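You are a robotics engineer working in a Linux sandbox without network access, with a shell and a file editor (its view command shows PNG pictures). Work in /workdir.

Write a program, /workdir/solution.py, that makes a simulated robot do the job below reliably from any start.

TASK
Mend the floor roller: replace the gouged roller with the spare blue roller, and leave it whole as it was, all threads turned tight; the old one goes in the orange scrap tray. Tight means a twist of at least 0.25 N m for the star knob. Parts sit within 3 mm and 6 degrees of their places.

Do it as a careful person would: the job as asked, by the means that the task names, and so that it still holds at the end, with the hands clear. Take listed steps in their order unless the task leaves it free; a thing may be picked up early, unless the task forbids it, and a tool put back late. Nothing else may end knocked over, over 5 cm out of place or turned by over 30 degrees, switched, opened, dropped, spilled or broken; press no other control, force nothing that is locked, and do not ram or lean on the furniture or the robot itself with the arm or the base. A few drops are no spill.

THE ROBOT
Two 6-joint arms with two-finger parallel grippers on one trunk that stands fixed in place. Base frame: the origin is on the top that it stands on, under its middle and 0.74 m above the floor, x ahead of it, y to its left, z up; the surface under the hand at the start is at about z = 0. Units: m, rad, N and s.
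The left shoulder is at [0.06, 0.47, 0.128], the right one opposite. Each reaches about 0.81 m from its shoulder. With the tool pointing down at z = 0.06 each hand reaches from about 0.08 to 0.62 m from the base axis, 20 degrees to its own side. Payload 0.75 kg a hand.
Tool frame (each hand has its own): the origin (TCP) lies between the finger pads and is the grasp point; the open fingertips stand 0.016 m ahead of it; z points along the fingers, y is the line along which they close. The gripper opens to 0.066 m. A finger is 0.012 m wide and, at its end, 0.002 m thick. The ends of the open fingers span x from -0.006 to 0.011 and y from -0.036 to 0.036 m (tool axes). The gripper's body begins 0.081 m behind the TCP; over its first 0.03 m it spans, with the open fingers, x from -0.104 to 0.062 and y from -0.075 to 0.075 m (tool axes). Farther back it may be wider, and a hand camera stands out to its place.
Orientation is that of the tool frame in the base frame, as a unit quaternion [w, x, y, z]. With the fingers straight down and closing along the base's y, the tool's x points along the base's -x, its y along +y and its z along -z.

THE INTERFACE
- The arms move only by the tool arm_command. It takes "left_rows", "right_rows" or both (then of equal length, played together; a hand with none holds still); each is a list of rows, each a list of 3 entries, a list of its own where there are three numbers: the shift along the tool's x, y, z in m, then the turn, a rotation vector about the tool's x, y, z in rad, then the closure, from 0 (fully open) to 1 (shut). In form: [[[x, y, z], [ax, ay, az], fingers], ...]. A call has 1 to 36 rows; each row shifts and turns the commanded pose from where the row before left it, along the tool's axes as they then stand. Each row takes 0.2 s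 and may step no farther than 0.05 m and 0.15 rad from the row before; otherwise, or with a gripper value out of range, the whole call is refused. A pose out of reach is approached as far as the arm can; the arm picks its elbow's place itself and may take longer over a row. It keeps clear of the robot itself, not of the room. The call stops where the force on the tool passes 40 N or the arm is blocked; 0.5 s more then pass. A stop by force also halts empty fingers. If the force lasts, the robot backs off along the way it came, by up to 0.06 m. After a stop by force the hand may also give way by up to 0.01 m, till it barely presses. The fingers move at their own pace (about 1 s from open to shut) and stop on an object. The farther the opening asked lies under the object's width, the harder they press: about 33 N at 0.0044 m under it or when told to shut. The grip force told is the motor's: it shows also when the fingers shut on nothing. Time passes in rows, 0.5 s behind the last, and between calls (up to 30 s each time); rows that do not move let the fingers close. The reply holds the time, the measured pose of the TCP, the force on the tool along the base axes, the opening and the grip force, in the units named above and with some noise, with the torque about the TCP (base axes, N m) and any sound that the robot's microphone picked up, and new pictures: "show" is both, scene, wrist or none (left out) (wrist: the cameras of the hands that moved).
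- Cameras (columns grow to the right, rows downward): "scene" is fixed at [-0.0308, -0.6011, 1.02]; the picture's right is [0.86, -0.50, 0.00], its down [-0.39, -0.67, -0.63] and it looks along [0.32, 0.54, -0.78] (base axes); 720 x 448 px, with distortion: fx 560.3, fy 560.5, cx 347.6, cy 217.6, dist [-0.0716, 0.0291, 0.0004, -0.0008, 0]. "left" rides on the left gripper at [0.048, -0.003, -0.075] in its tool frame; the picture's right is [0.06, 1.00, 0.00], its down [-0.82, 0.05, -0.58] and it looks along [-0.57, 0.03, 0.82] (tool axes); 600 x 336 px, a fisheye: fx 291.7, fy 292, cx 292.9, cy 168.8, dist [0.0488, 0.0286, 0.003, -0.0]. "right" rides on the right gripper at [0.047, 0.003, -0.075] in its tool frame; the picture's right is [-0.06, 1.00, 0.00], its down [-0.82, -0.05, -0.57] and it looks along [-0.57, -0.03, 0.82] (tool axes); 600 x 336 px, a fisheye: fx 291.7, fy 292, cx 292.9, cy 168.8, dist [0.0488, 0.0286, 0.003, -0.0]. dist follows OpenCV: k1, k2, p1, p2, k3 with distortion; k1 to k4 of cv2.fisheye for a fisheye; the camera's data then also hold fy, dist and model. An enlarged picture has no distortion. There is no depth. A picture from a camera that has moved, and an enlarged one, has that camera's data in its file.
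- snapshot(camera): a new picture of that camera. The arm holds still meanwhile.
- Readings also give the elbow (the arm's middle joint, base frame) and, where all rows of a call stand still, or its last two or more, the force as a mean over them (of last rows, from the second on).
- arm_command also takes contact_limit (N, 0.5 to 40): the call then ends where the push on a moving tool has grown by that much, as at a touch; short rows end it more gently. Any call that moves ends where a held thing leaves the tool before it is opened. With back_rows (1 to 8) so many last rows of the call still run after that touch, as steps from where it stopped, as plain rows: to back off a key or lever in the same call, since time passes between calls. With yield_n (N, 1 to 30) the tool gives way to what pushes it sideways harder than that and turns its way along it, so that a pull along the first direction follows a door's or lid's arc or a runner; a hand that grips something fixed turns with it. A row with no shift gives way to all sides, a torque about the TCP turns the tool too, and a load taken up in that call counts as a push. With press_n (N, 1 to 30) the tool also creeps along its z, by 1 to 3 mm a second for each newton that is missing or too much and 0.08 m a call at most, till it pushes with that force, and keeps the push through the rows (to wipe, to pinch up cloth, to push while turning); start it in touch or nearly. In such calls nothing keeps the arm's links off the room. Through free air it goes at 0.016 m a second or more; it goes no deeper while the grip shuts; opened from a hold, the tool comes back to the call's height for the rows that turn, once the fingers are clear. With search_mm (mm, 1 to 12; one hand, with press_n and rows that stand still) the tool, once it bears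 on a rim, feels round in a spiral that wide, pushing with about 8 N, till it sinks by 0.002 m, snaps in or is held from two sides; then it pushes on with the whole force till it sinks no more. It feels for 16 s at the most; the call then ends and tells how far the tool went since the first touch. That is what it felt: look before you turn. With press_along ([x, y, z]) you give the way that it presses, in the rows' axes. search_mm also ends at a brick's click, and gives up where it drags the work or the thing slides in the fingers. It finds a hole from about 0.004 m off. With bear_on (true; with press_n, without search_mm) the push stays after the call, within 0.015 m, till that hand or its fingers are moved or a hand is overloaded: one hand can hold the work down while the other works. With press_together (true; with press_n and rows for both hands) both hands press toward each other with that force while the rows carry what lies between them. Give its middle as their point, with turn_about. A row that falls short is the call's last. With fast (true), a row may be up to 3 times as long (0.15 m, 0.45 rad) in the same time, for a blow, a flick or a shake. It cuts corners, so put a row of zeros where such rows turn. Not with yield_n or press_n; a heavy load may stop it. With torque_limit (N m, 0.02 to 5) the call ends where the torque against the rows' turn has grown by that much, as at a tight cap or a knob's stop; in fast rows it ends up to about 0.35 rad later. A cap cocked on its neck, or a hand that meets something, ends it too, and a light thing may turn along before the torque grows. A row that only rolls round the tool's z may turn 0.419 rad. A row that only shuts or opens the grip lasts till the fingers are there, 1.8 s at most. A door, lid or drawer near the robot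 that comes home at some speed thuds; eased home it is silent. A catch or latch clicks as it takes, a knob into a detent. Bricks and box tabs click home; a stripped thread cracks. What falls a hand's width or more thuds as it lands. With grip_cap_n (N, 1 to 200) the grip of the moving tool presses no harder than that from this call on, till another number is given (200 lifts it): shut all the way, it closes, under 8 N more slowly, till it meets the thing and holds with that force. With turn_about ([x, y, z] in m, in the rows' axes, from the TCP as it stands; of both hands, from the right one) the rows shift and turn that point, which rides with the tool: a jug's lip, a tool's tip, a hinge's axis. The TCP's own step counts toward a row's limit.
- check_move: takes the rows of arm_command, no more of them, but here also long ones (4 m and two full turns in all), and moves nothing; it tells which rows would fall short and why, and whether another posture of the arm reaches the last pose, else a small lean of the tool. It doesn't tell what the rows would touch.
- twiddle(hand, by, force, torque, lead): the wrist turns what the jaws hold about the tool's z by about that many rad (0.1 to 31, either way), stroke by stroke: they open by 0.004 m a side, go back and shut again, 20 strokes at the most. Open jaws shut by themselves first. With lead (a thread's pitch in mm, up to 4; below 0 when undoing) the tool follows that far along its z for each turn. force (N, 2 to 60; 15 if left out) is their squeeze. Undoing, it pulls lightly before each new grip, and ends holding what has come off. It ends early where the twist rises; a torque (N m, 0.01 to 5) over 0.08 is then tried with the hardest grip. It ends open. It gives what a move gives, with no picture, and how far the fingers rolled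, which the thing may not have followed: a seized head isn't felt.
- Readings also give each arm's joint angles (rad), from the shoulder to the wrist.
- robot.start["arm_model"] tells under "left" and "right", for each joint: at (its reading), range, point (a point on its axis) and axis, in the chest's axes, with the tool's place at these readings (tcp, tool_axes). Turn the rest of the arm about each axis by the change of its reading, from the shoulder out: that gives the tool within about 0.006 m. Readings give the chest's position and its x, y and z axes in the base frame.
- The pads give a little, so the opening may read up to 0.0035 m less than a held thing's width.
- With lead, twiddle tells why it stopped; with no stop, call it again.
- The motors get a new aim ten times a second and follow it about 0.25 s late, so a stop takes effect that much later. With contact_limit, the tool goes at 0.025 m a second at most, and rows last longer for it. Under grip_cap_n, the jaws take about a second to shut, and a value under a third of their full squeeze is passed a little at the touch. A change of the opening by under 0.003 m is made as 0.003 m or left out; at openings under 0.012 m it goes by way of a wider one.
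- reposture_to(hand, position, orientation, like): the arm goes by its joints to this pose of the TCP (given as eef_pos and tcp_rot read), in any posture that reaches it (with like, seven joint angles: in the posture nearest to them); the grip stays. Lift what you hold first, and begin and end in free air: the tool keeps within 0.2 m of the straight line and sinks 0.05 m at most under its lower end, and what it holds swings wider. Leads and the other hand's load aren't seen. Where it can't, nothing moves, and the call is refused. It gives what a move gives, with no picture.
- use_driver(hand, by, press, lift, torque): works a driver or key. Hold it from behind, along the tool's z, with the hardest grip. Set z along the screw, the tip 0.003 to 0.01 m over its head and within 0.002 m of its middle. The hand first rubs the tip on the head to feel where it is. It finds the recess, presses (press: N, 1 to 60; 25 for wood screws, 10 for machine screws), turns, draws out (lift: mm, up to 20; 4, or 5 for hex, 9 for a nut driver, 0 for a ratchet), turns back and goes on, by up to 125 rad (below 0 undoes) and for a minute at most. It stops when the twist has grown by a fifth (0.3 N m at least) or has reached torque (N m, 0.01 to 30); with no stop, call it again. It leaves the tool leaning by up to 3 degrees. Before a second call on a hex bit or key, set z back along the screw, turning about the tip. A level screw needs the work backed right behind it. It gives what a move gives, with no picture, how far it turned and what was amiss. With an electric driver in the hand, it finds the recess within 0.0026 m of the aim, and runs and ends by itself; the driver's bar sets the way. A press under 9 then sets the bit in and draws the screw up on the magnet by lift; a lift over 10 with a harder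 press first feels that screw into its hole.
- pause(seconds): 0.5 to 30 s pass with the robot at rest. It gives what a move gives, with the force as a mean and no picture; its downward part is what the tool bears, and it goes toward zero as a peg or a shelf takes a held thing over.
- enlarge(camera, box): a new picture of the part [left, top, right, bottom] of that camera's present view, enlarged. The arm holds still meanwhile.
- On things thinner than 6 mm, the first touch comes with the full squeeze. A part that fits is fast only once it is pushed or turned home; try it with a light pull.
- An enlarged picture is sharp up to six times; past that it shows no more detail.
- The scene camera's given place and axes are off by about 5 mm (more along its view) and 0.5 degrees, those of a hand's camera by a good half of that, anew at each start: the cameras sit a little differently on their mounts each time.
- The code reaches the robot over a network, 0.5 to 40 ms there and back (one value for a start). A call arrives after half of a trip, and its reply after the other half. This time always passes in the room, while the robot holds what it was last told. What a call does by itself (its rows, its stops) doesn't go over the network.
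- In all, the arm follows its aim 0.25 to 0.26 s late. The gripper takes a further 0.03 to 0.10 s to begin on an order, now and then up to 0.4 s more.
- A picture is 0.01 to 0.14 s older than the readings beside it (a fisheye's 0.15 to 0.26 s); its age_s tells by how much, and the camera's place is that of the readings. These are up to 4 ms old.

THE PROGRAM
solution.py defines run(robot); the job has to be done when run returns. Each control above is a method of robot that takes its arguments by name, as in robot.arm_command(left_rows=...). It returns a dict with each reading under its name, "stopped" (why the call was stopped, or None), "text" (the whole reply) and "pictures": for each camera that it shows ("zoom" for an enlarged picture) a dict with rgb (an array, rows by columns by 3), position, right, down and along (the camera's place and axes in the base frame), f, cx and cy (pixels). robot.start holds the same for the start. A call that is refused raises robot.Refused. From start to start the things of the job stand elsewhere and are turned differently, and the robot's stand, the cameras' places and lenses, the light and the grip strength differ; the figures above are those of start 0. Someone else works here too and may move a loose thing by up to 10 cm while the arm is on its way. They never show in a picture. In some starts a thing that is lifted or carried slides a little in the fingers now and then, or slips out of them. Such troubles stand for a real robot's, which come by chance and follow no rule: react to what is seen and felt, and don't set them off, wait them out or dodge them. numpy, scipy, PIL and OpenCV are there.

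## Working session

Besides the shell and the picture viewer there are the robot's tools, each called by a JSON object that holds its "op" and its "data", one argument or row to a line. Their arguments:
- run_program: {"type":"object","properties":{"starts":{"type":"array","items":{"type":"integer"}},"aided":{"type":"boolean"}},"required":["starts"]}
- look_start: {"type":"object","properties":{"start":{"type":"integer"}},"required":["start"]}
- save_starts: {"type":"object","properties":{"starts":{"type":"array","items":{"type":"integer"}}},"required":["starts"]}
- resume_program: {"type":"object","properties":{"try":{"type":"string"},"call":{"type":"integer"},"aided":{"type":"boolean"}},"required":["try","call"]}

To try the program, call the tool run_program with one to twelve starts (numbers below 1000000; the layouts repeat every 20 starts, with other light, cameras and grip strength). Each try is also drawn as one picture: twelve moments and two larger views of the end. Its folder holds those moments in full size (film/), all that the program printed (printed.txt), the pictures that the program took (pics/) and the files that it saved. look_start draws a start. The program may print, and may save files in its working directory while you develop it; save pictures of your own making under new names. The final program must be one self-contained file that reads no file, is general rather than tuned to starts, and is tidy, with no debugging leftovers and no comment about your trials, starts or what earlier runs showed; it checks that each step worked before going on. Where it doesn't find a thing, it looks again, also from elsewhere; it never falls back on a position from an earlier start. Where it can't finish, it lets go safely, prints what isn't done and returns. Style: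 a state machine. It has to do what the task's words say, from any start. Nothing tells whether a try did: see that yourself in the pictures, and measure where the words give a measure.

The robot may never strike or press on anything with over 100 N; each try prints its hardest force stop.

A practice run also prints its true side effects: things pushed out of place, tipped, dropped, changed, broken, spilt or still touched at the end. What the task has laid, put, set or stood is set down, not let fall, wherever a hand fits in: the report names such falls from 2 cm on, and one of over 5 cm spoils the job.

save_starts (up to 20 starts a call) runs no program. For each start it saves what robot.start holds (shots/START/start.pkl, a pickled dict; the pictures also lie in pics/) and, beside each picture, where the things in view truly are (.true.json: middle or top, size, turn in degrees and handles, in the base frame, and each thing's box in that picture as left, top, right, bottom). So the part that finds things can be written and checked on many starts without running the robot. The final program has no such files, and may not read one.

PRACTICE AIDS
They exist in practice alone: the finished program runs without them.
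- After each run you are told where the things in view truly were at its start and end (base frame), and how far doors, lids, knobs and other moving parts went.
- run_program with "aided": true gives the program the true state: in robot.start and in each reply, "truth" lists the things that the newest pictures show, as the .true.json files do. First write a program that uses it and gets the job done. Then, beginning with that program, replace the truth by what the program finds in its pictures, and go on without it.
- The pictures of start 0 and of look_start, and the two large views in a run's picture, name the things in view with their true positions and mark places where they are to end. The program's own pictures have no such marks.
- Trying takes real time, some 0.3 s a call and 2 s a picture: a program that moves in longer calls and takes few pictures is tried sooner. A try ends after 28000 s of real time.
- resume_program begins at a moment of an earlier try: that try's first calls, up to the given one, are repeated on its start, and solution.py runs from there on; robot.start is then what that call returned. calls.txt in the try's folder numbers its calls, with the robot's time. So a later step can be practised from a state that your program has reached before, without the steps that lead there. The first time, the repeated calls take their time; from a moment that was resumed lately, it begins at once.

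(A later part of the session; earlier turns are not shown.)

```bash
cd /workdir && cat src/a_geometry.py src/b_vision.py
```

```text
import math

import cv2
import numpy as np
from scipy.optimize import least_squares
from scipy.spatial import ConvexHull
from scipy.spatial.transform import Rotation

MM = 0.001
DEG = math.pi / 180
UP = np.array([0.0, 0.0, 1.0])


# ---------------------------------------------------------------- poses (4 x 4 matrices)

def pose(position=(0, 0, 0), rotation=None):
    out = np.eye(4)
    out[:3, 3] = position
    if rotation is not None:
        out[:3, :3] = rotation
    return out


def spin(vector):
    return cv2.Rodrigues(np.asarray(vector, float))[0]


def spin_vector(rotation):
    return Rotation.from_matrix(rotation).as_rotvec()


def placed(x, y, z=0.0, yaw=0.0):
    return pose((x, y, z), spin(UP * yaw))


def inverse(frame):
    return pose(-frame[:3, :3].T @ frame[:3, 3], frame[:3, :3].T)


def carry(frame, points):
    return np.asarray(points, float) @ frame[:3, :3].T + frame[:3, 3]


def nudge(twist):
    """The pose of a small shift and turn, given as six numbers."""
    return pose(twist[:3], spin(twist[3:]))


def difference(a, b):
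    """The twist that leads from pose a to pose b, in a's axes."""
    step = inverse(a) @ b
    return np.concatenate([step[:3, 3], spin_vector(step[:3, :3])])


def skew(v):
    return np.array([[0, -v[2], v[1]], [v[2], 0, -v[0]], [-v[1], v[0], 0]])


def adjoint(frame):
    """Takes a twist given in a frame's own axes to the axes that the frame is given in."""
    out = np.zeros((6, 6))
    out[:3, :3] = out[3:, 3:] = frame[:3, :3]
    out[:3, 3:] = skew(frame[:3, 3]) @ frame[:3, :3]
    return out


def spread(shift, turn):
    """Covariance of a twist from its standard deviations."""
    return np.diag(np.concatenate([np.broadcast_to(shift, 3), np.broadcast_to(turn, 3)]) ** 2.0)


def shifted(frame, shift):
    return pose(frame[:3, 3] + shift, frame[:3, :3])


def wrap(angle, period=2 * math.pi):
    return (angle + period / 2) % period - period / 2


def yaw_of(frame):
    return math.atan2(frame[1, 0], frame[0, 0])


def unit(v):
    return v / np.maximum(np.linalg.norm(v, axis=-1, keepdims=True), 1e-12)


# ---------------------------------------------------------------- pictures

# How a material differs from what lies round it, as weights on log(red, green, blue).
CONTRAST = {'blue': (-0.7, 0.0, 0.7), 'unblue': (0.7, 0.0, -0.7), 'bright': (0.5, 0.5, 0.5),
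            'dark': (-0.8, -0.5, -0.2), 'orange': (0.8, 0.2, -0.5), 'any': None}
LOOKS = list(CONTRAST)


class View:
    """A picture with its lens."""

    def __init__(self, picture):
        self.rgb = np.asarray(picture['rgb'])
        self.size = np.array(self.rgb.shape[1::-1])
        self.told = pose(picture['position'],
                         Rotation.from_matrix(np.column_stack([picture[k] for k in ('right', 'down', 'along')])).as_matrix())
        self.focal = np.array([picture['f'], picture.get('fy', picture['f'])])
        self.centre = np.array([picture['cx'], picture['cy']])
        self.fisheye = picture.get('model') == 'fisheye'
        self.lens = np.asarray(picture.get('dist', np.zeros(5)), float)
        smooth = cv2.GaussianBlur(self.rgb.astype(np.float32), (0, 0), 0.9)
        self.log = np.log(smooth + 0.25 * float(np.median(smooth)) + 6)

    def project(self, points):
        """Pixels of points given in the camera's axes."""
        k = self.lens
        off = np.hypot(points[..., 0], points[..., 1]) + 1e-9
        if self.fisheye:
            a = np.minimum(np.arctan2(off, points[..., 2]), 1.6)
            radius = a * (1 + k[0] * a ** 2 + k[1] * a ** 4 + k[2] * a ** 6 + k[3] * a ** 8)
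        else:
            a = off / np.maximum(points[..., 2], 1e-4)
            near = np.minimum(a, 1.2)
            radius = a * (1 + k[0] * near ** 2 + k[1] * near ** 4)
        return self.centre + self.focal * points[..., :2] * (radius / off)[..., None]

    def rays(self, pixels):
        """Directions, in the camera's axes, of pixels."""
        flat = (np.asarray(pixels, float) - self.centre) / self.focal
        angles = np.linspace(0, 1.45, 600)
        along = np.column_stack([np.sin(angles), 0 * angles, np.cos(angles)])
        table = (self.project(along)[:, 0] - self.centre[0]) / self.focal[0]
        a = np.interp(np.linalg.norm(flat, axis=-1), table, angles)[..., None]
        return np.concatenate([unit(flat) * np.sin(a), np.cos(a)], axis=-1)

    def inside(self, pixels, margin=3):
        return np.all((pixels >= margin) & (pixels <= self.size - 1 - margin), axis=-1)

    def sample(self, pixels):
        """Log colours at pixels."""
        flat = pixels.reshape(len(pixels), -1, 2).astype(np.float32)
        out = cv2.remap(self.log, flat, None, cv2.INTER_LINEAR, borderMode=cv2.BORDER_REPLICATE)
        return out.reshape(pixels.shape[:-1] + (3,))


def contrast(step, look):
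    """How well a change of colour (inner less outer side) suits a material's edge."""
    weights = CONTRAST[look]
    if weights is None:
        grey = step.mean(axis=-1, keepdims=True)
        return np.linalg.norm(step - 0.6 * grey, axis=-1) * 1.2
    return np.maximum(step @ np.array(weights, np.float32), 0)


# ---------------------------------------------------------------- shapes

class Solid:
    """A convex solid. It hides what lies behind it; with a look, its edges are sought in pictures."""

    def __init__(self, corners, look=None, creases=False):
        self.corners = np.asarray(corners, float)
        self.look, self.creases = look, creases
        hull = ConvexHull(self.corners)
        self.planes = np.unique(hull.equations.round(6), axis=0)
        self.middle = self.corners.mean(axis=0)
        self.radius = np.linalg.norm(self.corners - self.middle, axis=1).max()
        face, side = np.nonzero(hull.neighbors > np.arange(len(hull.simplices))[:, None])
        ends = np.column_stack([hull.simplices[face, (side + 1) % 3], hull.simplices[face, (side + 2) % 3]])
        normals = np.stack([hull.equations[face, :3], hull.equations[hull.neighbors[face, side], :3]], axis=1)
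        bend = np.sum(normals[:, 0] * normals[:, 1], axis=1)
        real = bend < 0.99999
        self.ends, self.normals, self.sharp = self.corners[ends[real]], normals[real], bend[real] < 0.3

    def edges(self, eye):
        """Its visible edges: their ends, the way out of the solid, and their look."""
        front = np.einsum('nij,nj->ni', self.normals, eye - self.ends[:, 0]) > 0
        outline = front[:, 0] != front[:, 1]
        found = [(self.ends[outline], self.normals[outline].sum(axis=1), self.look)]
        if self.creases:
            crease = front.all(axis=1) & self.sharp
            found.append((self.ends[crease], self.normals[crease, 0] - self.normals[crease, 1], 'any'))
        return found

    def hides(self, eye, points, grow=-0.2 * MM):
        way = points - eye
        reach = np.clip(way @ (self.middle - eye) / np.sum(way * way, axis=1), 0, 1)
        near = np.linalg.norm(eye + way * reach[:, None] - self.middle, axis=1) < self.radius + abs(grow)
        hidden = np.zeros(len(points), bool)
        if near.any():
            rate = way[near] @ self.planes[:, :3].T
            rate[np.abs(rate) < 1e-12] = 1e-12
            cross = (grow - self.planes[:, 3] - self.planes[:, :3] @ eye) / rate
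            enter = np.where(rate < 0, cross, 0).max(axis=1)
            leave = np.where(rate > 0, cross, 1).min(axis=1)
            hidden[near] = enter < np.minimum(leave, 1)
        return hidden


class Mark:
    """A closed line on an upper face, such as the rim of a hole; its look is that of its inner side."""

    def __init__(self, points, look):
        self.corners = np.asarray(points, float)
        self.look = look
        self.ends = np.stack([self.corners, np.roll(self.corners, -1, axis=0)], axis=1)

    def edges(self, eye):
        count = len(self.ends) if eye[2] > self.corners[0, 2] else 0
        outward = self.ends.mean(axis=1) - self.corners.mean(axis=0)
        return [(self.ends[:count], unit(outward[:count]), self.look)]

    def hides(self, eye, points, grow=0.0):
        return np.zeros(len(points), bool)


def ring(radius, z, x=0.0, y=0.0, count=40):
    a = np.linspace(0, 2 * math.pi, count, endpoint=False)
    return np.column_stack([x + radius * np.cos(a), y + radius * np.sin(a), np.full(count, z)])


def cylinder(radius, low, high, chamfer=0.0, x=0.0, count=40):
    rings = [(radius, low + chamfer), (radius, high - chamfer)]
    if chamfer:
        rings += [(radius - chamfer, low), (radius - chamfer, high)]
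    return np.vstack([ring(r, z, x, 0.0, count) for r, z in rings])


def block(xs, ys, zs):
    return np.array([[x, y, z] for x in xs for y in ys for z in zs])


# ---------------------------------------------------------------- fitting a shape to a picture

class Outline:
    """Points along the edges of a shape that a camera should see, with the shape at `frame` in its axes.

    `others` lists (shape, frame in the camera's axes, margin) for what else may hide it."""

    def __init__(self, view, shape, frame, others=(), spacing=5.0):
        eye = inverse(frame)[:3, 3]
        found = [(ends, out, look, index) for index, solid in enumerate(shape) if solid.look
                 for ends, out, look in solid.edges(eye) if len(ends)]
        ends, out = (np.concatenate([f[k] for f in found]) for k in (0, 1))
        look = np.concatenate([np.full(len(f[0]), LOOKS.index(f[2])) for f in found])
        owner = np.concatenate([np.full(len(f[0]), f[3]) for f in found])
        pieces = np.ceil(np.linalg.norm(ends[:, 1] - ends[:, 0], axis=1) / (6 * MM)).astype(int)
        edge = np.repeat(np.arange(len(ends)), pieces)
        part = np.arange(len(edge)) - np.repeat(np.cumsum(pieces) - pieces, pieces)
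        step = (ends[edge, 1] - ends[edge, 0]) / pieces[edge, None]
        begin = ends[edge, 0] + step * part[:, None]
        a, b = view.project(carry(frame, begin)), view.project(carry(frame, begin + step))
        length = np.linalg.norm(b - a, axis=1) * (view.inside(a, -40) & view.inside(b, -40))
        total = np.cumsum(length)
        at = np.arange(spacing / 2, total[-1], spacing)
        pick = np.searchsorted(total, at)
        points = begin[pick] + step[pick] * (1 - (total[pick] - at) / length[pick])[:, None]
        edge = edge[pick]
        seen = carry(frame, points)
        keep = view.inside(view.project(seen))
        for index, solid in enumerate(shape):
            test = keep & (owner[edge] != index)
            keep[test] = ~solid.hides(eye, points[test])
        for other, where, margin in others:
            back = inverse(where)
            for solid in other:
                keep[keep] = ~solid.hides(back[:3, 3], carry(back, seen[keep]), margin)
        self.view, self.points, edge = view, points[keep], edge[keep]
        self.along, self.out = unit(ends[edge, 1] - ends[edge, 0]), out[edge]
        self.look, self.owner = look[edge], owner[edge]

    def lay(self, frame):
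        """Pixels, outward normals and the pixels' derivatives by a twist of the shape."""
        seen, tiny = carry(frame, self.points), 1e-5
        pixels = self.view.project(seen)
        by_shift = np.stack([(self.view.project(seen + tiny * axis) - pixels) / tiny for axis in frame[:3, :3].T], axis=2)
        tangent = unit(np.einsum('nij,nj->ni', by_shift, self.along))
        normals = np.column_stack([-tangent[:, 1], tangent[:, 0]])
        normals *= np.where(np.einsum('ni,nij,nj->n', normals, by_shift, self.out) < 0, -1, 1)[:, None]
        return pixels, normals, np.concatenate([by_shift, np.cross(self.points[:, None], by_shift)], axis=2)

    def match(self, pixels, normals, width):
        """For each point, the offset of the likeliest edge across it, and that edge's strength (0 to 1)."""
        offsets = np.arange(-math.ceil(2.5 * width) - 2, math.ceil(2.5 * width) + 3)
        tangent = np.column_stack([normals[:, 1], -normals[:, 0]])
        line = pixels[:, None] + normals[:, None] * offsets[:, None]
        colours = sum(self.view.sample(line + tangent[:, None] * t) for t in (-2.0, 0.0, 2.0)) / 3
        steps, offsets = colours[:, :-2] - colours[:, 2:], offsets[1:-1]
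        answer = np.zeros(steps.shape[:2])
        for index in np.unique(self.look):
            answer[self.look == index] = contrast(steps[self.look == index], LOOKS[index])
        left, mid, right = answer[:, :-2], answer[:, 1:-1], answer[:, 2:]
        strength = mid ** 2 / (mid ** 2 + 0.07 ** 2) * ((mid >= left) & (mid > right))
        place = offsets[1:-1] + np.clip(0.5 * (left - right) / np.minimum(left + right - 2 * mid, -1e-6), -0.5, 0.5)
        best = np.argmax(strength * np.sqrt(mid) * np.exp(-0.5 * (place / width) ** 2), axis=1)
        rows = np.arange(len(best))
        return place[rows, best], strength[rows, best]


class Fit:
    """Where a shape was found: its frame in the camera's axes, the information (inverse covariance) of a twist of
    it, and the share of its outline that lies on edges."""

    def __init__(self, frame, information=np.zeros((6, 6)), score=0.0, count=0):
        self.frame, self.information, self.score, self.count = frame, information, score, count


def refine(view, shape, frame, prior, covariance, others=(), widths=(4, 3, 2, 1.5, 1.2, 1.2)):
    """Pulls the shape's outline from `frame` onto the picture's edges, held loosely to the prior."""
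    stiffness = np.linalg.inv(covariance)
    for turn, width in enumerate(widths):
        if turn % 2 == 0:
            outline = Outline(view, shape, frame, others)
            count = len(outline.points)
            if count < 12:
                return Fit(frame)
        pixels, normals, slopes = outline.lay(frame)
        offset, strength = outline.match(pixels, normals, width)
        rows = np.einsum('ni,nij->nj', normals, slopes)
        pull, step = difference(frame, prior), np.zeros(6)
        for _ in range(4):
            weight = strength / (1 + ((offset - rows @ step) / (0.6 * width)) ** 2) ** 2
            information = (rows.T * weight) @ rows * min(1.0, 80 / count) / 0.6 ** 2
            step = np.linalg.solve(information + stiffness,
                                   (rows.T * weight) @ offset * min(1.0, 80 / count) / 0.6 ** 2 + stiffness @ pull)
        frame = frame @ nudge(step)
    score = float(np.mean(strength * np.exp(-0.5 * ((offset - rows @ step) / 1.2) ** 2)))
    return Fit(frame, information, score, count)


def edge_maps(view, looks, reach):
    """Edge strength by look and direction (16 of them), smeared over `reach` pixels, at half size."""
    small = cv2.resize(view.log, None, fx=0.5, fy=0.5, interpolation=cv2.INTER_AREA)
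    dx, dy = (cv2.Sobel(small, cv2.CV_32F, *order, scale=0.25) for order in ((1, 0), (0, 1)))
    size = max(1, round(reach / 2))
    disc = cv2.getStructuringElement(cv2.MORPH_ELLIPSE, (2 * size + 1,) * 2)
    maps = np.zeros((len(LOOKS), 16) + small.shape[:2], np.float32)
    for index in looks:
        answers = np.stack([contrast(-dx * math.cos(a) - dy * math.sin(a), LOOKS[index])
                            for a in np.arange(16) * math.pi / 8])
        answers *= (answers / (answers.max(axis=0) + 1e-6)) ** 8
        for direction, answer in enumerate(answers):
            strength = (answer ** 2 / (answer ** 2 + 0.12 ** 2)).astype(np.float32)
            maps[index, direction] = cv2.GaussianBlur(cv2.dilate(strength, disc), (0, 0), 0.7 * size)
    return maps


def locate(view, shape, prior, covariance, others=()):
    """Finds a shape whose frame in the camera's axes is known as roughly as `covariance` says."""
    outline = Outline(view, shape, prior, others)
    if len(outline.points) < 12:
        return Fit(prior)
    slopes = outline.lay(prior)[2]
    blur = math.sqrt(np.mean(np.einsum('nij,jk,nik->n', slopes, covariance, slopes)))
    guesses = [prior]
    if blur > 3:
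        outline = Outline(view, shape, prior, others, spacing=5.0 * max(1, len(outline.points) / 160))
        pixels, normals, slopes = outline.lay(prior)
        direction = np.round(np.arctan2(normals[:, 1], normals[:, 0]) * 8 / math.pi).astype(int) % 16
        maps = edge_maps(view, np.unique(outline.look), np.clip(blur / 8, 2, 5))
        slopes, root = slopes.reshape(-1, 6).astype(np.float32), np.linalg.cholesky(covariance)
        chance = np.random.default_rng(0)

        def rate(draws):
            moved = ((pixels.astype(np.float32).ravel() + (draws @ root.T).astype(np.float32) @ slopes.T) / 2).astype(int)
            u, v = np.clip(moved[:, 0::2], 0, maps.shape[3] - 1), np.clip(moved[:, 1::2], 0, maps.shape[2] - 1)
            return maps[outline.look, direction, v, u].mean(axis=1) - 0.002 * np.sum(draws ** 2, axis=1)

        draws = chance.normal(size=(int(np.clip(150 * blur, 1000, 8000)), 6)) * 1.2
        draws = draws[np.argsort(-rate(draws))[:16]]
        for scale in np.geomspace(0.5, min(0.1, 2 / blur), 7):
            trials = draws[:, None] + chance.normal(size=(len(draws), 80, 6)) * scale
            trials[:, 0] = draws
            marks = rate(trials.reshape(-1, 6)).reshape(len(draws), -1)
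            draws = trials[np.arange(len(draws)), marks.argmax(axis=1)]
        twists = []
        for twist in draws[np.argsort(-marks.max(axis=1))] @ root.T:
            if len(twists) < 3 and all(np.abs(slopes @ (twist - t)).mean() > 2 for t in twists):
                twists.append(twist)
        guesses += [prior @ nudge(twist) for twist in twists]
    fits = [refine(view, shape, guess, prior, covariance, others) for guess in guesses]
    return max(fits, key=lambda fit: fit.score)
```

```bash
cd /workdir && cat src/c_kinematics.py src/d_shapes.py src/e_arm.py
```

```text
# ---------------------------------------------------------------- the arm's joints

class Chain:
    """An arm's six joints: base turn, shoulder, elbow, forearm roll, wrist bend, hand roll."""

    def __init__(self, start, name):
        model = start['arm_model'][name]
        point = np.array(model['point']) + start['chest position']
        self.side = 1 if point[1, 1] > 0 else -1
        self.shoulder = point[1]
        self.limits = np.array(model['range'])[[0, 1, 3, 4, 5, 6]]
        self.upper = float(np.linalg.norm(point[3] - point[1]))
        self.fore = float(np.linalg.norm(point[5] - point[3]))
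        self.hand = float(np.linalg.norm(np.array(model['tcp']) + start['chest position'] - point[5]))
        self.crook = math.acos((point[3, 2] - point[1, 2]) / self.upper) * self._leaning(point, model) - model['at'][1]

    @staticmethod
    def _leaning(point, model):
        return np.sign(np.cross(model['axis'][1], UP) @ (point[3] - point[1]))

    def frames(self, q):
        """Tool pose, and a point on and the direction of each joint's axis."""
        def about_y(a):
            return np.array([[math.cos(a), 0, math.sin(a)], [0, 1, 0], [-math.sin(a), 0, math.cos(a)]])

        def about_z(a):
            return np.array([[math.cos(a), -math.sin(a), 0], [math.sin(a), math.cos(a), 0], [0, 0, 1]])

        turn = about_z(-self.side * q[0])
        elbow = self.shoulder + self.upper * (turn @ about_y(q[1] + self.crook))[:, 2]
        forearm = turn @ about_y(q[1] + q[2]) @ about_z(-self.side * q[3])
        wrist = elbow + self.fore * forearm[:, 2]
        tool = forearm @ about_y(q[4]) @ about_z(-self.side * q[5])
        points = np.array([self.shoulder, self.shoulder, elbow, wrist, wrist, wrist])
        axes = np.array([-self.side * UP, turn[:, 1], turn[:, 1], -self.side * forearm[:, 2], forearm[:, 1],
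                         -self.side * tool[:, 2]])
        return pose(wrist + self.hand * tool[:, 2], tool), points, axes

    def forward(self, q):
        return self.frames(q)[0]

    def jacobian(self, q):
        """Twist of the tool, in its own axes, by each joint."""
        tool, points, axes = self.frames(q)
        return np.vstack([(np.cross(axes, tool[:3, 3] - points) @ tool[:3, :3]).T, (axes @ tool[:3, :3]).T])

    def solve(self, tool, near=None):
        """Joint angles with the elbow up and the wrist bent forward; None where the pose is too far off."""
        way = tool[:3, 3] - self.hand * tool[:3, 2] - self.shoulder
        span = np.linalg.norm(way)
        if not 0.05 < span < self.upper + self.fore:
            return None
        base = -self.side * math.atan2(way[1], way[0])
        lift = math.acos((self.upper ** 2 + span ** 2 - self.fore ** 2) / (2 * self.upper * span))
        bend = math.pi - math.acos((self.upper ** 2 + self.fore ** 2 - span ** 2) / (2 * self.upper * self.fore))
        q = np.array([base, math.acos(way[2] / span) - lift - self.crook, bend + self.crook, 0, 0, 0])
        rest = self.forward(q)[:3, :3].T @ tool[:3, :3]
        q[3] = -self.side * math.atan2(rest[1, 2], rest[0, 2])
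        q[4] = math.acos(np.clip(rest[2, 2], -1, 1))
        q[5] = -self.side * math.atan2(rest[2, 1], -rest[2, 0])
        if near is not None:
            q[3::2] = near[3::2] + wrap(q[3::2] - near[3::2])
        return q

    def room(self, q):
        """How far (rad) a posture is from the joints' ends and from a straight elbow or wrist."""
        return min((q - self.limits[:, 0]).min(), (self.limits[:, 1] - q).min(), q[2] - self.crook, q[4] - 0.1)


# ---------------------------------------------------------------- the shapes of the work (m)

def knob_ring(z, inset=0.0):
    a = np.linspace(0, 2 * math.pi, 48, endpoint=False)
    radius = 0.0188 + 0.0012 * np.cos(6 * a) - inset
    return np.column_stack([radius * np.cos(a), radius * np.sin(a), np.full(48, z)])


def lying(points, z):
    """Turns an upright cylinder so that it lies along x at height z."""
    return points[:, ::-1] + [0, 0, z]


def moved(shape, frame, seen=True):
    """A copy of a shape at another place; one that is not seen only hides."""
    return [Solid(carry(frame, s.corners), s.look if seen else None, s.creases) if isinstance(s, Solid)
            else Mark(carry(frame, s.corners), s.look if seen else None) for s in shape]


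PIN_X, POST_TOP, STUD_TOP = 0.042, 0.211, 0.230

# Loose parts have their origin under the middle of the hole that takes the axle.
ROLLER = [Solid(cylinder(0.025, 0, 0.058, 0.002), 'blue'), Mark(ring(0.0068, 0.058, count=24), 'dark')]
SPACER = [Solid(cylinder(0.019, 0, 0.008, 0.0005), 'bright'), Mark(ring(0.0068, 0.008, count=24), 'any')]
PLATE = [Solid(block((-0.016, 0.058), (-0.016, 0.016), (0, 0.008)), 'any', True),
         Mark(ring(0.0046, 0.008, 0.0, count=24), 'any'), Mark(ring(0.0046, 0.008, PIN_X, count=24), 'any')]
KNOB = [Solid(np.vstack([knob_ring(0.0114, 0.0027), knob_ring(0.0141), knob_ring(0.0253), knob_ring(0.028, 0.0027)]), 'any'),
        Solid(cylinder(0.0097, 0, 0.014, count=24), 'any')]

# The roller's frame in its wooden jig: origin on the table under the axle, x along the handle.
FRAME = [Solid(block((-0.045, 0.2), (-0.05, 0.05), (0, 0.0116)), 'bright', True),
         Solid(block((-0.028, 0.05), (-0.029, 0.029), (0.011, 0.019))),
         Solid(block((0.038, 0.075), (-0.03, 0.03), (0.011, 0.052))),
         Solid(block((0.1597, 0.1803), (-0.029, 0.029), (0.011, 0.104))),
         Solid(block((0.16, 0.18), (0.0115, 0.03), (0.011, 0.1284)), 'bright', True),
         Solid(block((0.16, 0.18), (-0.03, -0.0115), (0.011, 0.1284)), 'bright', True),
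         Solid(lying(cylinder(0.011, 0.05, 0.22, count=24), 0.115), 'any'),
         Solid(lying(cylinder(0.018, 0.2, 0.315, count=16), 0.115)),
         Solid(block((0.034, 0.0577), (-0.0157, 0.0157), (0.012, POST_TOP)), 'any', True),
         Solid(cylinder(0.004, 0.21, 0.221, 0.001, PIN_X, 24), 'any'),
         Solid(cylinder(0.006, 0.02, POST_TOP, 0.001, count=24), 'any'),
         Solid(cylinder(0.004, 0.209, STUD_TOP, 0.001, count=24), 'any'),
         Solid(cylinder(0.025, 0.02, 0.078, 0.002), 'blue'),
         Solid(cylinder(0.019, 0.078, 0.086, 0.0005), 'bright')]


def finger_shape(opening):
    """The two fingers in the tool's axes: the pointed ends, and the thick roots that only hide."""
    end = np.vstack([block((0.0086, -0.0011), (0, 0.0027), (0.016,)), block((0.0196, -0.0213), (0.0056, 0.0276), (-0.04,))])
    root = np.array([[x, y, z] for y in (0.003, 0.03)
                     for x, z in ((0.023, -0.03), (0.032, -0.045), (0.032, -0.07), (-0.03, -0.07), (-0.019, -0.035))])
    return [Solid((corners + [0, opening / 2, 0]) * [1, side, 1], look)
            for side in (1, -1) for corners, look in ((end, 'any'), (root, None))]


# ---------------------------------------------------------------- an arm

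OPEN = 0.066


class Setback(Exception):
    """A step did not work out; the job is taken up again from a fresh look."""


def tool_axes(heading, tilt):
    """The tool leaning by `tilt` from straight down toward `heading`, with its camera on the upper side."""
    z = np.array([math.sin(tilt) * math.cos(heading), math.sin(tilt) * math.sin(heading), -math.cos(tilt)])
    y = np.array([math.sin(heading), -math.cos(heading), 0.0])
    return np.column_stack([np.cross(y, z), y, z])


def line(a, b, step, turn=0.1, about=(0, 0, 0)):
    """Poses from a (left out) to b, along which the tool's point `about` goes straight."""
    begin, end = carry(a, about), carry(b, about)
    twist = spin_vector(a[:3, :3].T @ b[:3, :3])
    count = max(1, math.ceil(max(np.linalg.norm(end - begin) / step, np.linalg.norm(twist) / turn)))
    return [pose(begin + (end - begin) * s, a[:3, :3] @ spin(twist * s)) @ pose(-np.asarray(about, float))
            for s in np.arange(1, count + 1) / count]


class Arm:
    """Drives one arm to true poses, allowing for the errors of its readings and for the friction of its joints.

    `errors` holds the joints' zero errors, their passing play, and a twist of the camera on its mount."""

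    BAND = np.array([4.5, 9.0, 7.5, 4.0, 4.0, 3.0]) * 1e-3
    PLAY = np.array([0.08, 0.1, 0.1, 0.2, 0.15, 0.2]) * DEG

    def __init__(self, robot, name):
        self.robot, self.name = robot, name
        self.chain = Chain(robot.start, name)
        self.take(robot.start)
        self.command = self.read.copy()
        self.aim = self.q.copy()
        self.lead = np.array([-self.BAND, self.BAND])
        self.width = OPEN
        self.lens = View(robot.start['pictures'][name])
        self.told_mount = inverse(self.read) @ self.lens.told
        self.errors = np.zeros(18)
        self.seen_at = self.q.copy()

    def take(self, reply):
        w, x, y, z = reply[self.name + '_tcp_rot']
        self.read = pose(reply[self.name + '_eef_pos'], Rotation.from_quat([x, y, z, w]).as_matrix())
        q = np.array(reply[self.name + '_joint angles'])[[0, 1, 3, 4, 5, 6]]
        weight = np.array([10.0, 10, 10, 1, 1, 1])
        slopes = self.chain.jacobian(q) * weight[:, None]
        miss = difference(self.chain.forward(q), self.read) * weight
        self.q = q + np.linalg.solve(slopes.T @ slopes + np.eye(6), slopes.T @ miss)
        self.opening = reply[self.name + '_opening']
        self.squeeze = reply[self.name + '_gripper_force']
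        self.force = np.array(reply[self.name + '_contact_force'])
        self.moment = np.array(reply[self.name + '_moment'])
        self.reply = reply

    @property
    def offsets(self):
        return self.errors[:6] + self.errors[6:12]

    @property
    def tool(self):
        return self.chain.forward(self.q + self.offsets)

    @property
    def mount(self):
        return self.told_mount @ nudge(self.errors[12:])

    @property
    def camera(self):
        return self.tool @ self.mount

    def posture(self, tool, near=None):
        """The joint readings at which the tool truly has this pose."""
        q = self.chain.solve(tool, near)
        return None if q is None else q - self.offsets

    def play(self, aims, rest=0, **options):
        """Sends the joints' aims as rows; returns why the arm stopped, if it did."""
        rows, closure = [], 1 - self.width / OPEN
        for aim in aims:
            for target in line(self.command, self.chain.forward(aim), 0.045, 0.14):
                step = difference(self.command, target)
                rows.append([step[:3].tolist(), step[3:].tolist(), closure])
                self.command = target
            self.aim = aim
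        rows += [[[0, 0, 0], [0, 0, 0], closure]] * rest
        for first in range(0, len(rows), 36):
            self.take(self.robot.arm_command(**{self.name + '_rows': rows[first:first + 36]}, **options))
            if self.reply['stopped']:
                self.resume()
                return self.reply['stopped']
        return None

    def resume(self):
        """Takes the present pose for the commanded one, after a call that moved the arm by itself."""
        self.aim = self.q + self.lead.mean(axis=0)
        self.command = self.chain.forward(self.aim)

    def drive(self, postures, rest=0, **options):
        """Goes through postures, with each joint's aim ahead of it by the lead that overcomes its friction."""
        aims, last, way = [], self.q, np.zeros(6)
        lead = np.clip(self.aim - self.q, *self.lead)
        for q in postures:
            going = np.abs(q - last) > 0.0006
            way = np.where(going, np.sign(q - last), way)
            lead = np.where(going, np.where(way > 0, self.lead[1], self.lead[0]), lead)
            last = np.where(going, q, last)
            aims.append(last + lead)
        return self.play(aims, rest, **options), way

    def learn(self, way):
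        """Notes the leads at which the joints have come to rest in free air."""
        change = (self.aim - self.q - np.where(way > 0, self.lead[1], self.lead[0])) * np.abs(way)
        self.lead += np.where([way < 0, way > 0], 0.9, 0.5) * change
        middle, half = self.lead.mean(axis=0), np.clip((self.lead[1] - self.lead[0]) / 2, 0.5 * self.BAND, 1.6 * self.BAND)
        self.lead = np.array([middle - half, middle + half])

    def postures(self, poses):
        out = [self.q]
        for tool in poses:
            out.append(self.posture(tool, out[-1]))
            if out[-1] is None:
                raise Setback('a pose is out of the %s arm\'s reach' % self.name)
        return out[1:]

    def move(self, target, step=0.02, turn=0.1, rest=0, free=True, **options):
        """Moves the tool straight to a pose."""
        stopped, way = self.drive(self.postures(line(self.tool, target, step, turn)), rest, **options)
        if stopped:
            raise Setback('the %s arm was stopped: %s' % (self.name, stopped))
        if free:
            self.learn(way)

    def settle(self, target, within=0.5 * MM, point=(0, 0, 0), tries=8):
        """Corrects the pose in small steps until the tool's `point` is where the target has it."""
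        for _ in range(tries):
            miss = difference(self.tool @ pose(point), target @ pose(point))
            askew = np.linalg.norm(miss[3:]) > 0.6 * DEG
            if np.linalg.norm(miss[:3]) < within and not askew:
                break
            slopes = adjoint(pose(-np.asarray(point, float))) @ self.chain.jacobian(self.q + self.offsets)
            weight = np.array([1, 1, 1, 0.1, 0.1, 0.1])
            best = None
            for joints in ([0, 1, 2, 3, 4, 5],) if askew else ([0], [1], [2], [0, 1], [0, 2], [1, 2], [0, 1, 2]):
                weight[3:] = 0.1 if askew else 0.0
                step = np.zeros(6)
                rows = slopes[:, joints] * weight[:, None]
                step[joints] = np.linalg.solve(rows.T @ rows + 1e-5 * np.eye(len(joints)), rows.T @ (miss * weight))
                cost = np.linalg.norm((miss - slopes @ step) * weight) + 0.15 * MM * len(joints)
                if best is None or cost < best[0]:
                    best = cost, step
            self.learn(self.drive([self.q + best[1]])[1])

    def grip(self, width, **options):
        """Sets the fingers' opening."""
        self.width = float(np.clip(width, 0, OPEN))
        self.play([], 2, **options)


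# ---------------------------------------------------------------- what is known of arms and jig

class Calibration:
    """A Kalman filter over both arms' errors and the jig's place (x, y, z, yaw)."""

    def __init__(self, arms):
        self.arms = arms
        self.place = np.zeros(4)
        arm = np.concatenate([np.array([1.0, 0.6, 0.7, 2.5, 2.0, 2.0]) * DEG, Arm.PLAY, [2.2 * MM] * 3, [0.2 * DEG] * 3])
        self.covariance = np.diag(np.concatenate([arm, arm, [0.02, 0.02, 1 * MM, 5 * DEG]]) ** 2)

    @property
    def jig(self):
        return placed(*self.place)

    def state(self):
        return np.concatenate([arm.errors for arm in self.arms] + [self.place])

    def adopt(self, state):
        self.arms[0].errors, self.arms[1].errors, self.place = np.split(state.copy(), [18, 36])

    def age(self, arm):
        """The joints' play changes as the arm moves."""
        keep = math.exp(-0.05 - np.linalg.norm(arm.q - arm.seen_at) / 0.6)
        part = np.arange(6, 12) + 18 * self.arms.index(arm)
        arm.errors[6:12] *= keep
        self.covariance[part] *= keep
        self.covariance[:, part] *= keep
        self.covariance[part, part] += (1 - keep ** 2) * Arm.PLAY ** 2
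        arm.seen_at = arm.q.copy()

    def slopes(self, predict):
        """A predicted frame, and its twist by each number of the state."""
        state, frame, out = self.state(), predict(), np.zeros((6, 40))
        for index in range(40):
            self.adopt(state + 1e-6 * (np.arange(40) == index))
            out[:, index] = difference(frame, predict()) / 1e-6
        self.adopt(state)
        return frame, out

    def expect(self, predict):
        frame, slopes = self.slopes(predict)
        return frame, slopes @ self.covariance @ slopes.T

    def update(self, predict, fit, floor):
        noise = np.linalg.inv(fit.information + np.eye(6)) + floor
        before = self.state()
        for _ in range(3):
            frame, slopes = self.slopes(predict)
            gain = self.covariance @ slopes.T @ np.linalg.inv(slopes @ self.covariance @ slopes.T + noise)
            self.adopt(before + gain @ (difference(frame, fit.frame) + slopes @ (self.state() - before)))
        self.covariance -= gain @ slopes @ self.covariance
        self.covariance = (self.covariance + self.covariance.T) / 2
```

```bash
cd /workdir && cat dev/build.sh dev/debug.py dev/tools.py dev/mont.py dev/x_common.py dev/x1.py; ls runs/006_start1 runs/006_start1/*/
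```

```text
#!/bin/bash
# build.sh [extra main file] : dev build ; build.sh final : clean build
cd /workdir
if [ "$1" = final ]; then cat src/*.py > solution.py
elif [ -n "$1" ]; then cat src/*.py "$@" dev/debug.py > solution.py
else cat src/*.py dev/debug.py > solution.py; fi
python3 -m py_compile solution.py && wc -l solution.py


# ---- development hooks
import pickle as _pickle, time as _time
_LOG=open('log.txt','w',buffering=1);_N=[0];_CALLS=[0]
np.set_printoptions(suppress=True,linewidth=220,precision=4)
def log(*a): print('[%d]'%_CALLS[0],*a,file=_LOG)
class _Spy:
    def __init__(s,r): s._r=r;s.start=r.start;s.Refused=r.Refused
    def __getattr__(s,k):
        f=getattr(s._r,k)
        def g(**kw):
            _CALLS[0]+=1
            r=f(**kw)
            extra=[l for l in r['text'].split('\n') if not l.startswith(('left_','right_','chest','t:','left joints','right joints')) and 'times; it has' not in l]
            if extra or r['stopped']: log('   reply',k,r.get('t'),r['stopped'],extra)
            return r
        return g
def _draw(view,items,gamma=0.7):
    im=np.ascontiguousarray((255*(view.rgb[:,:,::-1]/255.)**gamma).astype(np.uint8))
    for shape,frame,others in items:
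        o=Outline(view,shape,frame,others)
        if len(o.points)==0: continue
        px,n,_=o.lay(frame);off,st=o.match(px,n,1.2)
        for p,d,s in zip(px,off,st):
            cv2.circle(im,tuple(int(round(v*16)) for v in p),16,(0,255,0) if abs(d)<1.2 and s>0.4 else (0,0,255),-1,cv2.LINE_AA,4)
    return im
_locate=locate
def locate(view,shape,prior,covariance,others=(),**kw):
    f=_locate(view,shape,prior,covariance,others,**kw);_N[0]+=1
    name=next((k for k,v in globals().items() if v is shape),'shape%d'%len(shape))
    d=difference(prior,f.frame)
    log('   fit',_N[0],name,'score %.2f n %d'%(f.score,f.count),'moved',(d[:3]*1e3).round(1),(d[3:]/DEG).round(1))
    im=_draw(view,[(shape,f.frame,others)]);cv2.putText(im,'%d c%d %s %.2f'%(_N[0],_CALLS[0],name,f.score),(5,20),0,0.7,(0,255,255),2)
    cv2.imwrite('fit%03d.jpg'%_N[0],im,[1,85])
    return f
def rep(a,tag='',target=None,point=(0,0,0)):
    T=a.tool;s=''
    if target is not None: s='miss %s %s'%(((carry(T,point)-carry(target,point))*1e3).round(1),(spin_vector(T[:3,:3]@target[:3,:3].T)/DEG).round(1))
    log(tag,a.name,'t',a.reply['t'],'tcp',(T[:3,3]*1e3).round(1),s,'lead',((a.aim-a.q)*1e3).round(0),'F',a.force,'M',a.moment,'w %.1f g %.0f'%(a.opening*1e3,a.squeeze))
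_run=run
def run(robot):
    t=_time.time()
    try: _run(_Spy(robot))
    finally: print('real %.0f s, calls %d'%(_time.time()-t,_CALLS[0]))
import sys,pickle,glob,json,time
sys.path.insert(0,'/workdir/dev')
from mont import mont
def load(*names):
    g={}
    for f in sorted(glob.glob('/workdir/src/*.py')):
        if not names or f.split('/')[-1][0] in names: exec(compile(open(f).read(),f,'exec'),g)
    return g
import cv2,numpy as np,sys,glob
def mont(ims,cols=4,w=360,h=270,out='/workdir/pics/z.png'):
    def pad(i):
        o=np.zeros((h,w,3),np.uint8);s=min(w/i.shape[1],h/i.shape[0]);i=cv2.resize(i,(int(i.shape[1]*s),int(i.shape[0]*s)),interpolation=cv2.INTER_AREA if s<1 else cv2.INTER_CUBIC);o[:i.shape[0],:i.shape[1]]=i;return o
    a=[pad(i) for i in ims]
    while len(a)%cols: a.append(np.zeros((h,w,3),np.uint8))
    cv2.imwrite(out,np.vstack([np.hstack(a[i:i+cols]) for i in range(0,len(a),cols)]))
if __name__=='__main__':
    cols,w,h=map(int,sys.argv[1:4])
    mont([cv2.imread(f) for f in sys.argv[4:]],cols,w,h)

def take_look(arm, points, margin=12):
    uv = arm.lens.project(carry(inverse(arm.camera), points))
    lo, hi = np.clip(uv.min(0) - margin, 0, arm.lens.size - 40), np.clip(uv.max(0) + margin, 40, arm.lens.size)
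    return View(arm.robot.enlarge(camera=arm.name, box=[int(v) for v in (*lo, *hi)])['pictures']['zoom'])
def fingers_of(arm): return (finger_shape(arm.opening), inverse(arm.mount), 1.0 * MM)
def see_fingers(cal, arm):
    F = finger_shape(arm.opening)
    v = take_look(arm, F[0].corners[:4].tolist() + F[2].corners[:4].tolist() + [[-0.015, 0, -0.02]], 45)
    pred = lambda: inverse(arm.mount)
    fr, cov = cal.expect(pred)
    f = locate(v, F, fr, cov * 2 + spread(.3 * MM, .05 * DEG))
    cal.update(pred, f, spread(.2 * MM, .1 * DEG))
def see_jig(cal, arm, shape, others=()):
    cal.age(arm)
    v = take_look(arm, carry(cal.jig, np.vstack([block((-.045, .2), (-.05, .05), (0,)), block((-.025, .058), (-.025, .025), (.23,))])))
    pred = lambda: inverse(arm.camera) @ cal.jig
    fr, cov = cal.expect(pred)
    f = locate(v, shape, fr, cov * 2 + spread(1 * MM, .2 * DEG), [fingers_of(arm)] + list(others))
    cal.update(pred, f, adjoint(pose((0,0,.2))) @ spread(.15 * MM, .05 * DEG) @ adjoint(pose((0,0,.2))).T)
    log('cal', (arm.errors[:6] / DEG).round(2), (arm.errors[6:12] / DEG).round(2), (arm.errors[12:15] * 1e3).round(1), cal.place)
    return v
def swing(arm, T):
    q = arm.posture(T); n = int(np.ceil(np.abs(q - arm.q).max() / 0.1))
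    arm.drive([arm.q + (q - arm.q) * s for s in np.arange(1, n + 1) / n], 1)
def at(p, h, t): return pose(p, tool_axes(h * DEG, t * DEG))
def begin(robot):
    L, R = Arm(robot, 'left'), Arm(robot, 'right'); cal = Calibration([L, R])
    T = {t['name']: t for t in robot.start['truth']}
    A = np.array(T['gouged roller']['centre']) * [1, 1, 0]; cal.place[:2] = A[:2]
    return L, R, cal, A, T
def stack(n, knob=True):
    S = list(FRAME)
    for sh, z in ((ROLLER, .086), (SPACER, .144), (ROLLER, .152), (PLATE, .211))[:n]: S += moved(sh, placed(0, 0, z))
    if knob: S += moved(KNOB, placed(0, 0, .219), False)
    return S
def run(robot):
    L, R, cal, A, T = begin(robot)
    S = stack(4)
    swing(L, at(A + [-.04, .03, .33], -30, 40))
    see_fingers(cal, L); see_jig(cal, L, S)
    for d, h, t in (((-.02, .05, .29), -55, 55), ((-.03, 0, .29), 0, 45), ((-.0, .0, .29), -20, 15)):
        tg = at(A + d, h, t); L.move(tg, rest=1); rep(L, 'moved', tg); see_jig(cal, L, S)
    rng = np.random.default_rng(1)
    for i in range(8):
        tg = at(A + [0, 0, .285] + rng.normal(size=3) * (.01 if i % 2 else .002), -20, 15)
        L.move(tg); rep(L, 'moved', tg); c = _CALLS[0]
        L.settle(tg, .4 * MM); rep(L, ' settled %d' % (_CALLS[0] - c), tg)
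        if i % 2: see_jig(cal, L, S)
    J = cal.jig
    tg = J @ at((0, 0, .275), -30, 0); L.move(tg); L.settle(tg); see_jig(cal, L, S)
    J = cal.jig
    L.grip(.055)
    tg = J @ at((0, 0, .243), -30, 0); L.move(tg, .008); L.settle(tg); rep(L, 'at knob', tg)
    take_look(L, carry(J, block((-.03, .03), (-.03, .03), (.24,))))
    for i in range(12):
        r = robot.twiddle(hand='left', by=-3.14, force=20, lead=-1.25); L.take(r); rep(L, 'tw')
        log(take_look(L, carry(J, block((-.03, .03), (-.03, .03), (.24,)))) and '')
        if L.squeeze > 5: break
runs/006_start1:
calls.txt
film
film.png
fit001.jpg
fit002.jpg
fit003.jpg
fit004.jpg
fit005.jpg
fit006.jpg
fit007.jpg
fit008.jpg
fit009.jpg
fit010.jpg
log.txt
pics
printed.txt
solution.py

runs/006_start1/film/:
00_0s.png
01_7s.png
02_19s.png
03_24s.png
04_34s.png
05_39s.png
06_50s.png
07_56s.png
08_67s.png
09_72s.png
10_121s.png
11_126s.png

runs/006_start1/pics/:
000_left.json
000_left.png
000_right.json
000_right.png
000_scene.json
000_scene.png
003_zoom.json
003_zoom.png
004_zoom.json
004_zoom.png
006_zoom.json
006_zoom.png
009_zoom.json
009_zoom.png
011_zoom.json
011_zoom.png
033_zoom.json
033_zoom.png
054_zoom.json
054_zoom.png
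069_zoom.json
069_zoom.png
090_zoom.json
090_zoom.png
095_zoom.json
095_zoom.png
102_zoom.json
102_zoom.png
105_zoom.json
105_zoom.png
108_zoom.json
108_zoom.png
110_zoom.json
110_zoom.png
```

```bash
cd /workdir && cat runs/006_start1/log.txt | cut -c1-260 | tail -90; python3 dev/mont.py 4 400 400 runs/006_start1/fit001.jpg runs/006_start1/fit002.jpg runs/006_start1/fit004.jpg runs/006_start1/fit005.jpg runs/006_start1/fit010.jpg runs/006_start1/pics/105_zoom.png runs/006_start1/pics/108_zoom.png runs/006_start1/pics/110_zoom.png
```

```text
[2]    fit 1 shape4 score 0.96 n 67 moved [-1.1 -2.2  0.3] [-0.3  0.2  0.2]
[3]    fit 2 shape25 score 0.71 n 873 moved [-8.8 -5.  -1.9] [-1.2  2.1  1.8]
[3] cal [ 0.18  0.12  0.15 -1.79  0.16 -1.05] [ 0.    0.    0.   -0.01  0.   -0.01] [ 2.5 -0.7 -0.7] [0.2566 0.1027 0.     0.0212]
[4] moved left t 9.7 tcp [229.8 150.8 289.4] miss [-0.2  0.8 -0.6] [-0.1 -0.2  0.3] lead [ -9.  -6.   2.  20.  -3. -21.] F [ 2.4 -7.9  3.7] M [0.28 0.01 0.08] w 65.9 g 0
[5]    fit 3 shape25 score 0.60 n 801 moved [-5.  -0.7 -1.2] [ 0.2  0.8 -0.5]
[5] cal [ 0.03  0.02  0.13 -1.3  -0.47 -2.35] [-0.02  0.03  0.02 -0.07  0.01 -0.02] [ 2.9 -0.  -0.1] [ 0.2543  0.1     0.0002 -0.0012]
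[6] moved left t 12.9 tcp [217.   99.9 285.9] miss [-3.  -0.1 -4.1] [ 1.   0.5 -0.5] lead [ -2.   6. -14.   9.   1.   2.] F [ 0.6  9.5 -4.6] M [-0.06 -0.14 -0.11] w 65.9 g 0
[7]    fit 4 shape25 score 0.75 n 683 moved [ 1.8  1.9 -0.2] [ 0.  -0.2 -0.1]
[7] cal [-0.04 -0.17  0.05 -1.19 -0.17 -2.43] [ 0.04  0.03 -0.04  0.09  0.03  0.04] [3.7 2.2 0.3] [0.2527 0.1023 0.0005 0.0012]
[8] moved left t 15.3 tcp [251.3  99.7 290. ] miss [ 1.3 -0.3 -0. ] [-0.3  0.  -0.2] lead [ -6.   8. -16.   6.   7.  -5.] F [-4.1 10.2 -7.8] M [-0.1  -0.15  0.04] w 65.9 g 0
[9]    fit 5 shape25 score 0.86 n 426 moved [-0.5 -1.  -1.1] [-0.1  0.2 -0.2]
[9] cal [-0.02 -0.37  0.18 -1.32 -0.03 -2.19] [ 0.03 -0.03 -0.02 -0.1   0.06  0.09] [4.1 2.5 0.8] [0.2525 0.1035 0.0001 0.0047]
[10] moved left t 16.4 tcp [251.2 101.1 287.5] miss [ 0.6 -0.5  1.8] [ 0.  -0.1 -0.1] lead [  1. -11.  10.   7.  -8.  -3.] F [ 3.5 -9.   6.5] M [0.29 0.03 0.06] w 65.9 g 0
[18]  settled 8 left t 22.1 tcp [250.5 101.7 286.9] miss [-0.2  0.1  1.3] [-0.1 -0.1 -0.3] lead [-9.  4. -9.  7. -1. -1.] F [-4.3  7.7 -6. ] M [0.18 0.09 0.01] w 65.9 g 0
[19] moved left t 22.9 tcp [236.7 109.2 289.2] miss [-0.2  0.2 -0.3] [ 0.2 -0.1  0. ] lead [ -4. -18.   8.   3.   1.  -0.] F [  4.5 -11.3   5.4] M [-0.33 -0.02 -0.1 ] w 65.9 g 0
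[27]  settled 8 left t 28.7 tcp [237.2 109.  288.4] miss [ 0.2 -0.1 -1. ] [-0.3 -0.  -0.3] lead [-7.  4. -9.  6.  3. -3.] F [-3.3  8.9 -7.5] M [-0.13 -0.07 -0.04] w 65.9 g 0
[28]    fit 6 shape25 score 0.83 n 393 moved [1.5 0.5 0.2] [ 0.  -0.1  0.4]
[28] cal [-0.02 -0.36  0.12 -1.27  0.02 -2.26] [ 0.06 -0.01 -0.01  0.04  0.03 -0.07] [4.1 2.5 1. ] [0.2525 0.1034 0.0002 0.0048]
[29] moved left t 29.8 tcp [249.  101.9 285.6] miss [ 0.1  0.7 -0.1] [0.2 0.2 0. ] lead [-5.  5. -8.  2. -1. -2.] F [-4.3  9.2 -6.8] M [-0.24 -0.1   0.  ] w 65.9 g 0
[37]  settled 8 left t 35.6 tcp [248.3 101.1 285.8] miss [-0.6 -0.   0. ] [-0.   0.1 -0.1] lead [ -7. -18.   4.   3.  -1.  -2.] F [ 4.  -9.   1.7] M [-0.17 -0.02 -0.01] w 65.9 g 0
[38] moved left t 36.5 tcp [253.5  99.5 290. ] miss [ 0.5 -0.8 -0.5] [ 0.  -0.1  0.2] lead [-7.  0. -5.  6. -1. -7.] F [-3.4  7.6 -5.6] M [-0.06 -0.12  0.01] w 65.9 g 0
[46]  settled 8 left t 42.3 tcp [254.  100.3 289.2] miss [ 1.  -0.  -1.3] [-0.  -0.  -0.1] lead [ -3.   3. -10.   3.  -2.   1.] F [-4.3  9.3 -6.8] M [ 0.   -0.08  0.02] w 65.9 g 0
[47]    fit 7 shape25 score 0.87 n 378 moved [ 0.3 -0.5  0.1] [-0.1  0.1  0.2]
[47] cal [-0.02 -0.39  0.12 -1.28  0.07 -2.24] [ 0.1   0.01 -0.    0.02  0.04 -0.14] [4.2 2.5 1.2] [0.2525 0.1036 0.0002 0.006 ]
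[48] moved left t 43.5 tcp [248.9  97.6 284.6] miss [ 0.4 -2.   0.5] [-0.1 -0.1 -0.2] lead [  0. -19.   8.   2.  -9.   3.] F [  5.7 -12.9   6.5] M [ 0.19  0.16 -0.01] w 65.9 g 0
[50]  settled 2 left t 45.0 tcp [248.2  99.8 284. ] miss [-0.3  0.2 -0. ] [-0.2 -0.2 -0. ] lead [ -7. -14.   3.   4.  -2.  -2.] F [  4.4 -13.1   5.6] M [ 0.23  0.15 -0.02] w 65.9 g 0
[51] moved left t 45.7 tcp [257.2  99.7 281.8] miss [ 1.2 -0.7 -0.3] [-0.  -0.1  0.1] lead [-5.  3. -4. 12. -8. -5.] F [-5.2  9.9 -4.6] M [0.28 0.03 0.11] w 65.9 g 0
[59]  settled 8 left t 51.5 tcp [256.3 100.  282.6] miss [ 0.3 -0.4  0.5] [-0.4  0.2 -0.2] lead [  0. -18.   7.   4.  -4.   0.] F [ 1.6 -5.6  0.2] M [-0.2  -0.11 -0.02] w 65.9 g 0
[60]    fit 8 shape25 score 0.88 n 388 moved [-1.3 -0.2 -0.2] [ 0.   0.  -0.2]
[60] cal [-0.02 -0.38  0.13 -1.29  0.03 -2.23] [ 0.04  0.01 -0.02 -0.09  0.03 -0.1 ] [4.2 2.5 1. ] [0.2525 0.1035 0.0003 0.0056]
[61] moved left t 52.5 tcp [247.7  99.3 285.4] miss [-0.7 -0.1  0.4] [-0.1  0.  -0.3] lead [ -1. -16.  -7.   1.   1.   7.] F [ 2.6 -4.4 -3.1] M [-0.23  0.   -0.1 ] w 65.9 g 0
[69]  settled 8 left t 58.7 tcp [247.9  99.2 284.7] miss [-0.5 -0.2 -0.3] [ 0.2 -0.1  0.1] lead [ -7. -20.   2.   6.  -3.  -2.] F [ 2.8 -8.7  2.3] M [0.03 0.14 0.01] w 65.9 g 0
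[70] moved left t 59.4 tcp [247.2 112.3 296.9] miss [-0.1 -0.6  1.8] [-0.5 -0.   0.1] lead [ -7. -19.   6.   9.   2.  -6.] F [  4.1 -11.4   4.9] M [-0.23 -0.23  0.  ] w 65.9 g 0
[78]  settled 8 left t 65.4 tcp [247.1 113.1 297.1] miss [-0.2  0.1  2. ] [-0.4 -0.1 -0.1] lead [ -1. -15.   3.  -1.  -4.  -4.] F [ 4.2 -9.   4.4] M [0.15 0.21 0.03] w 65.9 g 0
[79]    fit 9 shape25 score 0.86 n 415 moved [0.3 0.7 0.2] [ 0.1 -0.1  0. ]
[79] cal [-0.02 -0.37  0.13 -1.28  0.02 -2.24] [ 0.03  0.01 -0.01 -0.03 -0.02 -0.07] [4.1 2.5 0.9] [0.2525 0.1035 0.0003 0.0054]
[83]    fit 10 shape25 score 0.73 n 435 moved [-0.1 -0.4  0.1] [-0.1  0.   0.1]
[83] cal [-0.01 -0.38  0.14 -1.29  0.03 -2.23] [ 0.01  0.02 -0.   -0.04  0.02 -0.1 ] [4.1 2.5 0.8] [0.2524 0.1036 0.0004 0.0055]
[88] at knob left t 73.5 tcp [252.3 103.6 243.6] miss [-0.1 -0.   0.2] [-0.  -0.3  0.2] lead [ -5. -21.  11.   6.  -4.  -2.] F [ 4.3 -8.7  1.6] M [-0.15 -0.09  0.02] w 55.1 g 0
[90]    reply twiddle 84.8 None ['fingers rolled: -3.142', 'strokes: 2']
[90] tw left t 84.8 tcp [251.7 104.7 244. ]  lead [   -5.   -18.     7.     5.    -5. -3135.] F [-0.3 -0.5  0.6] M [ 0.06 -0.1  -0.01] w 58.7 g 0
[91] 
[92]    reply twiddle 121.4 the force on the tool changed by as much as was asked; the commanded pose is now the measured one ['stopped: the force on the tool changed by as much as was asked; the commanded pose is now the measured one', 'fingers rolled: -2.094
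[92] tw left t 121.4 tcp [252.5 104.5 278.7]  lead [   -5.   -50.   170.     9.  -145. -5140.] F [-1.   4.1 -6.2] M [-0.22 -0.16 -0.01] w 65.5 g 0
[93] 
[94]    reply twiddle 125.6 the jaws are shut, and hold nothing ['fingers rolled: 0.0', 'strokes: 0', 'stopped: the jaws are shut, and hold nothing']
[94] tw left t 125.6 tcp [251.9 104.9 279.6]  lead [   -6.   -48.   170.     9.  -147. -5141.] F [ 0.   2.6 -4.7] M [-0.21 -0.15  0.01] w 0.0 g 7
[95] 
```

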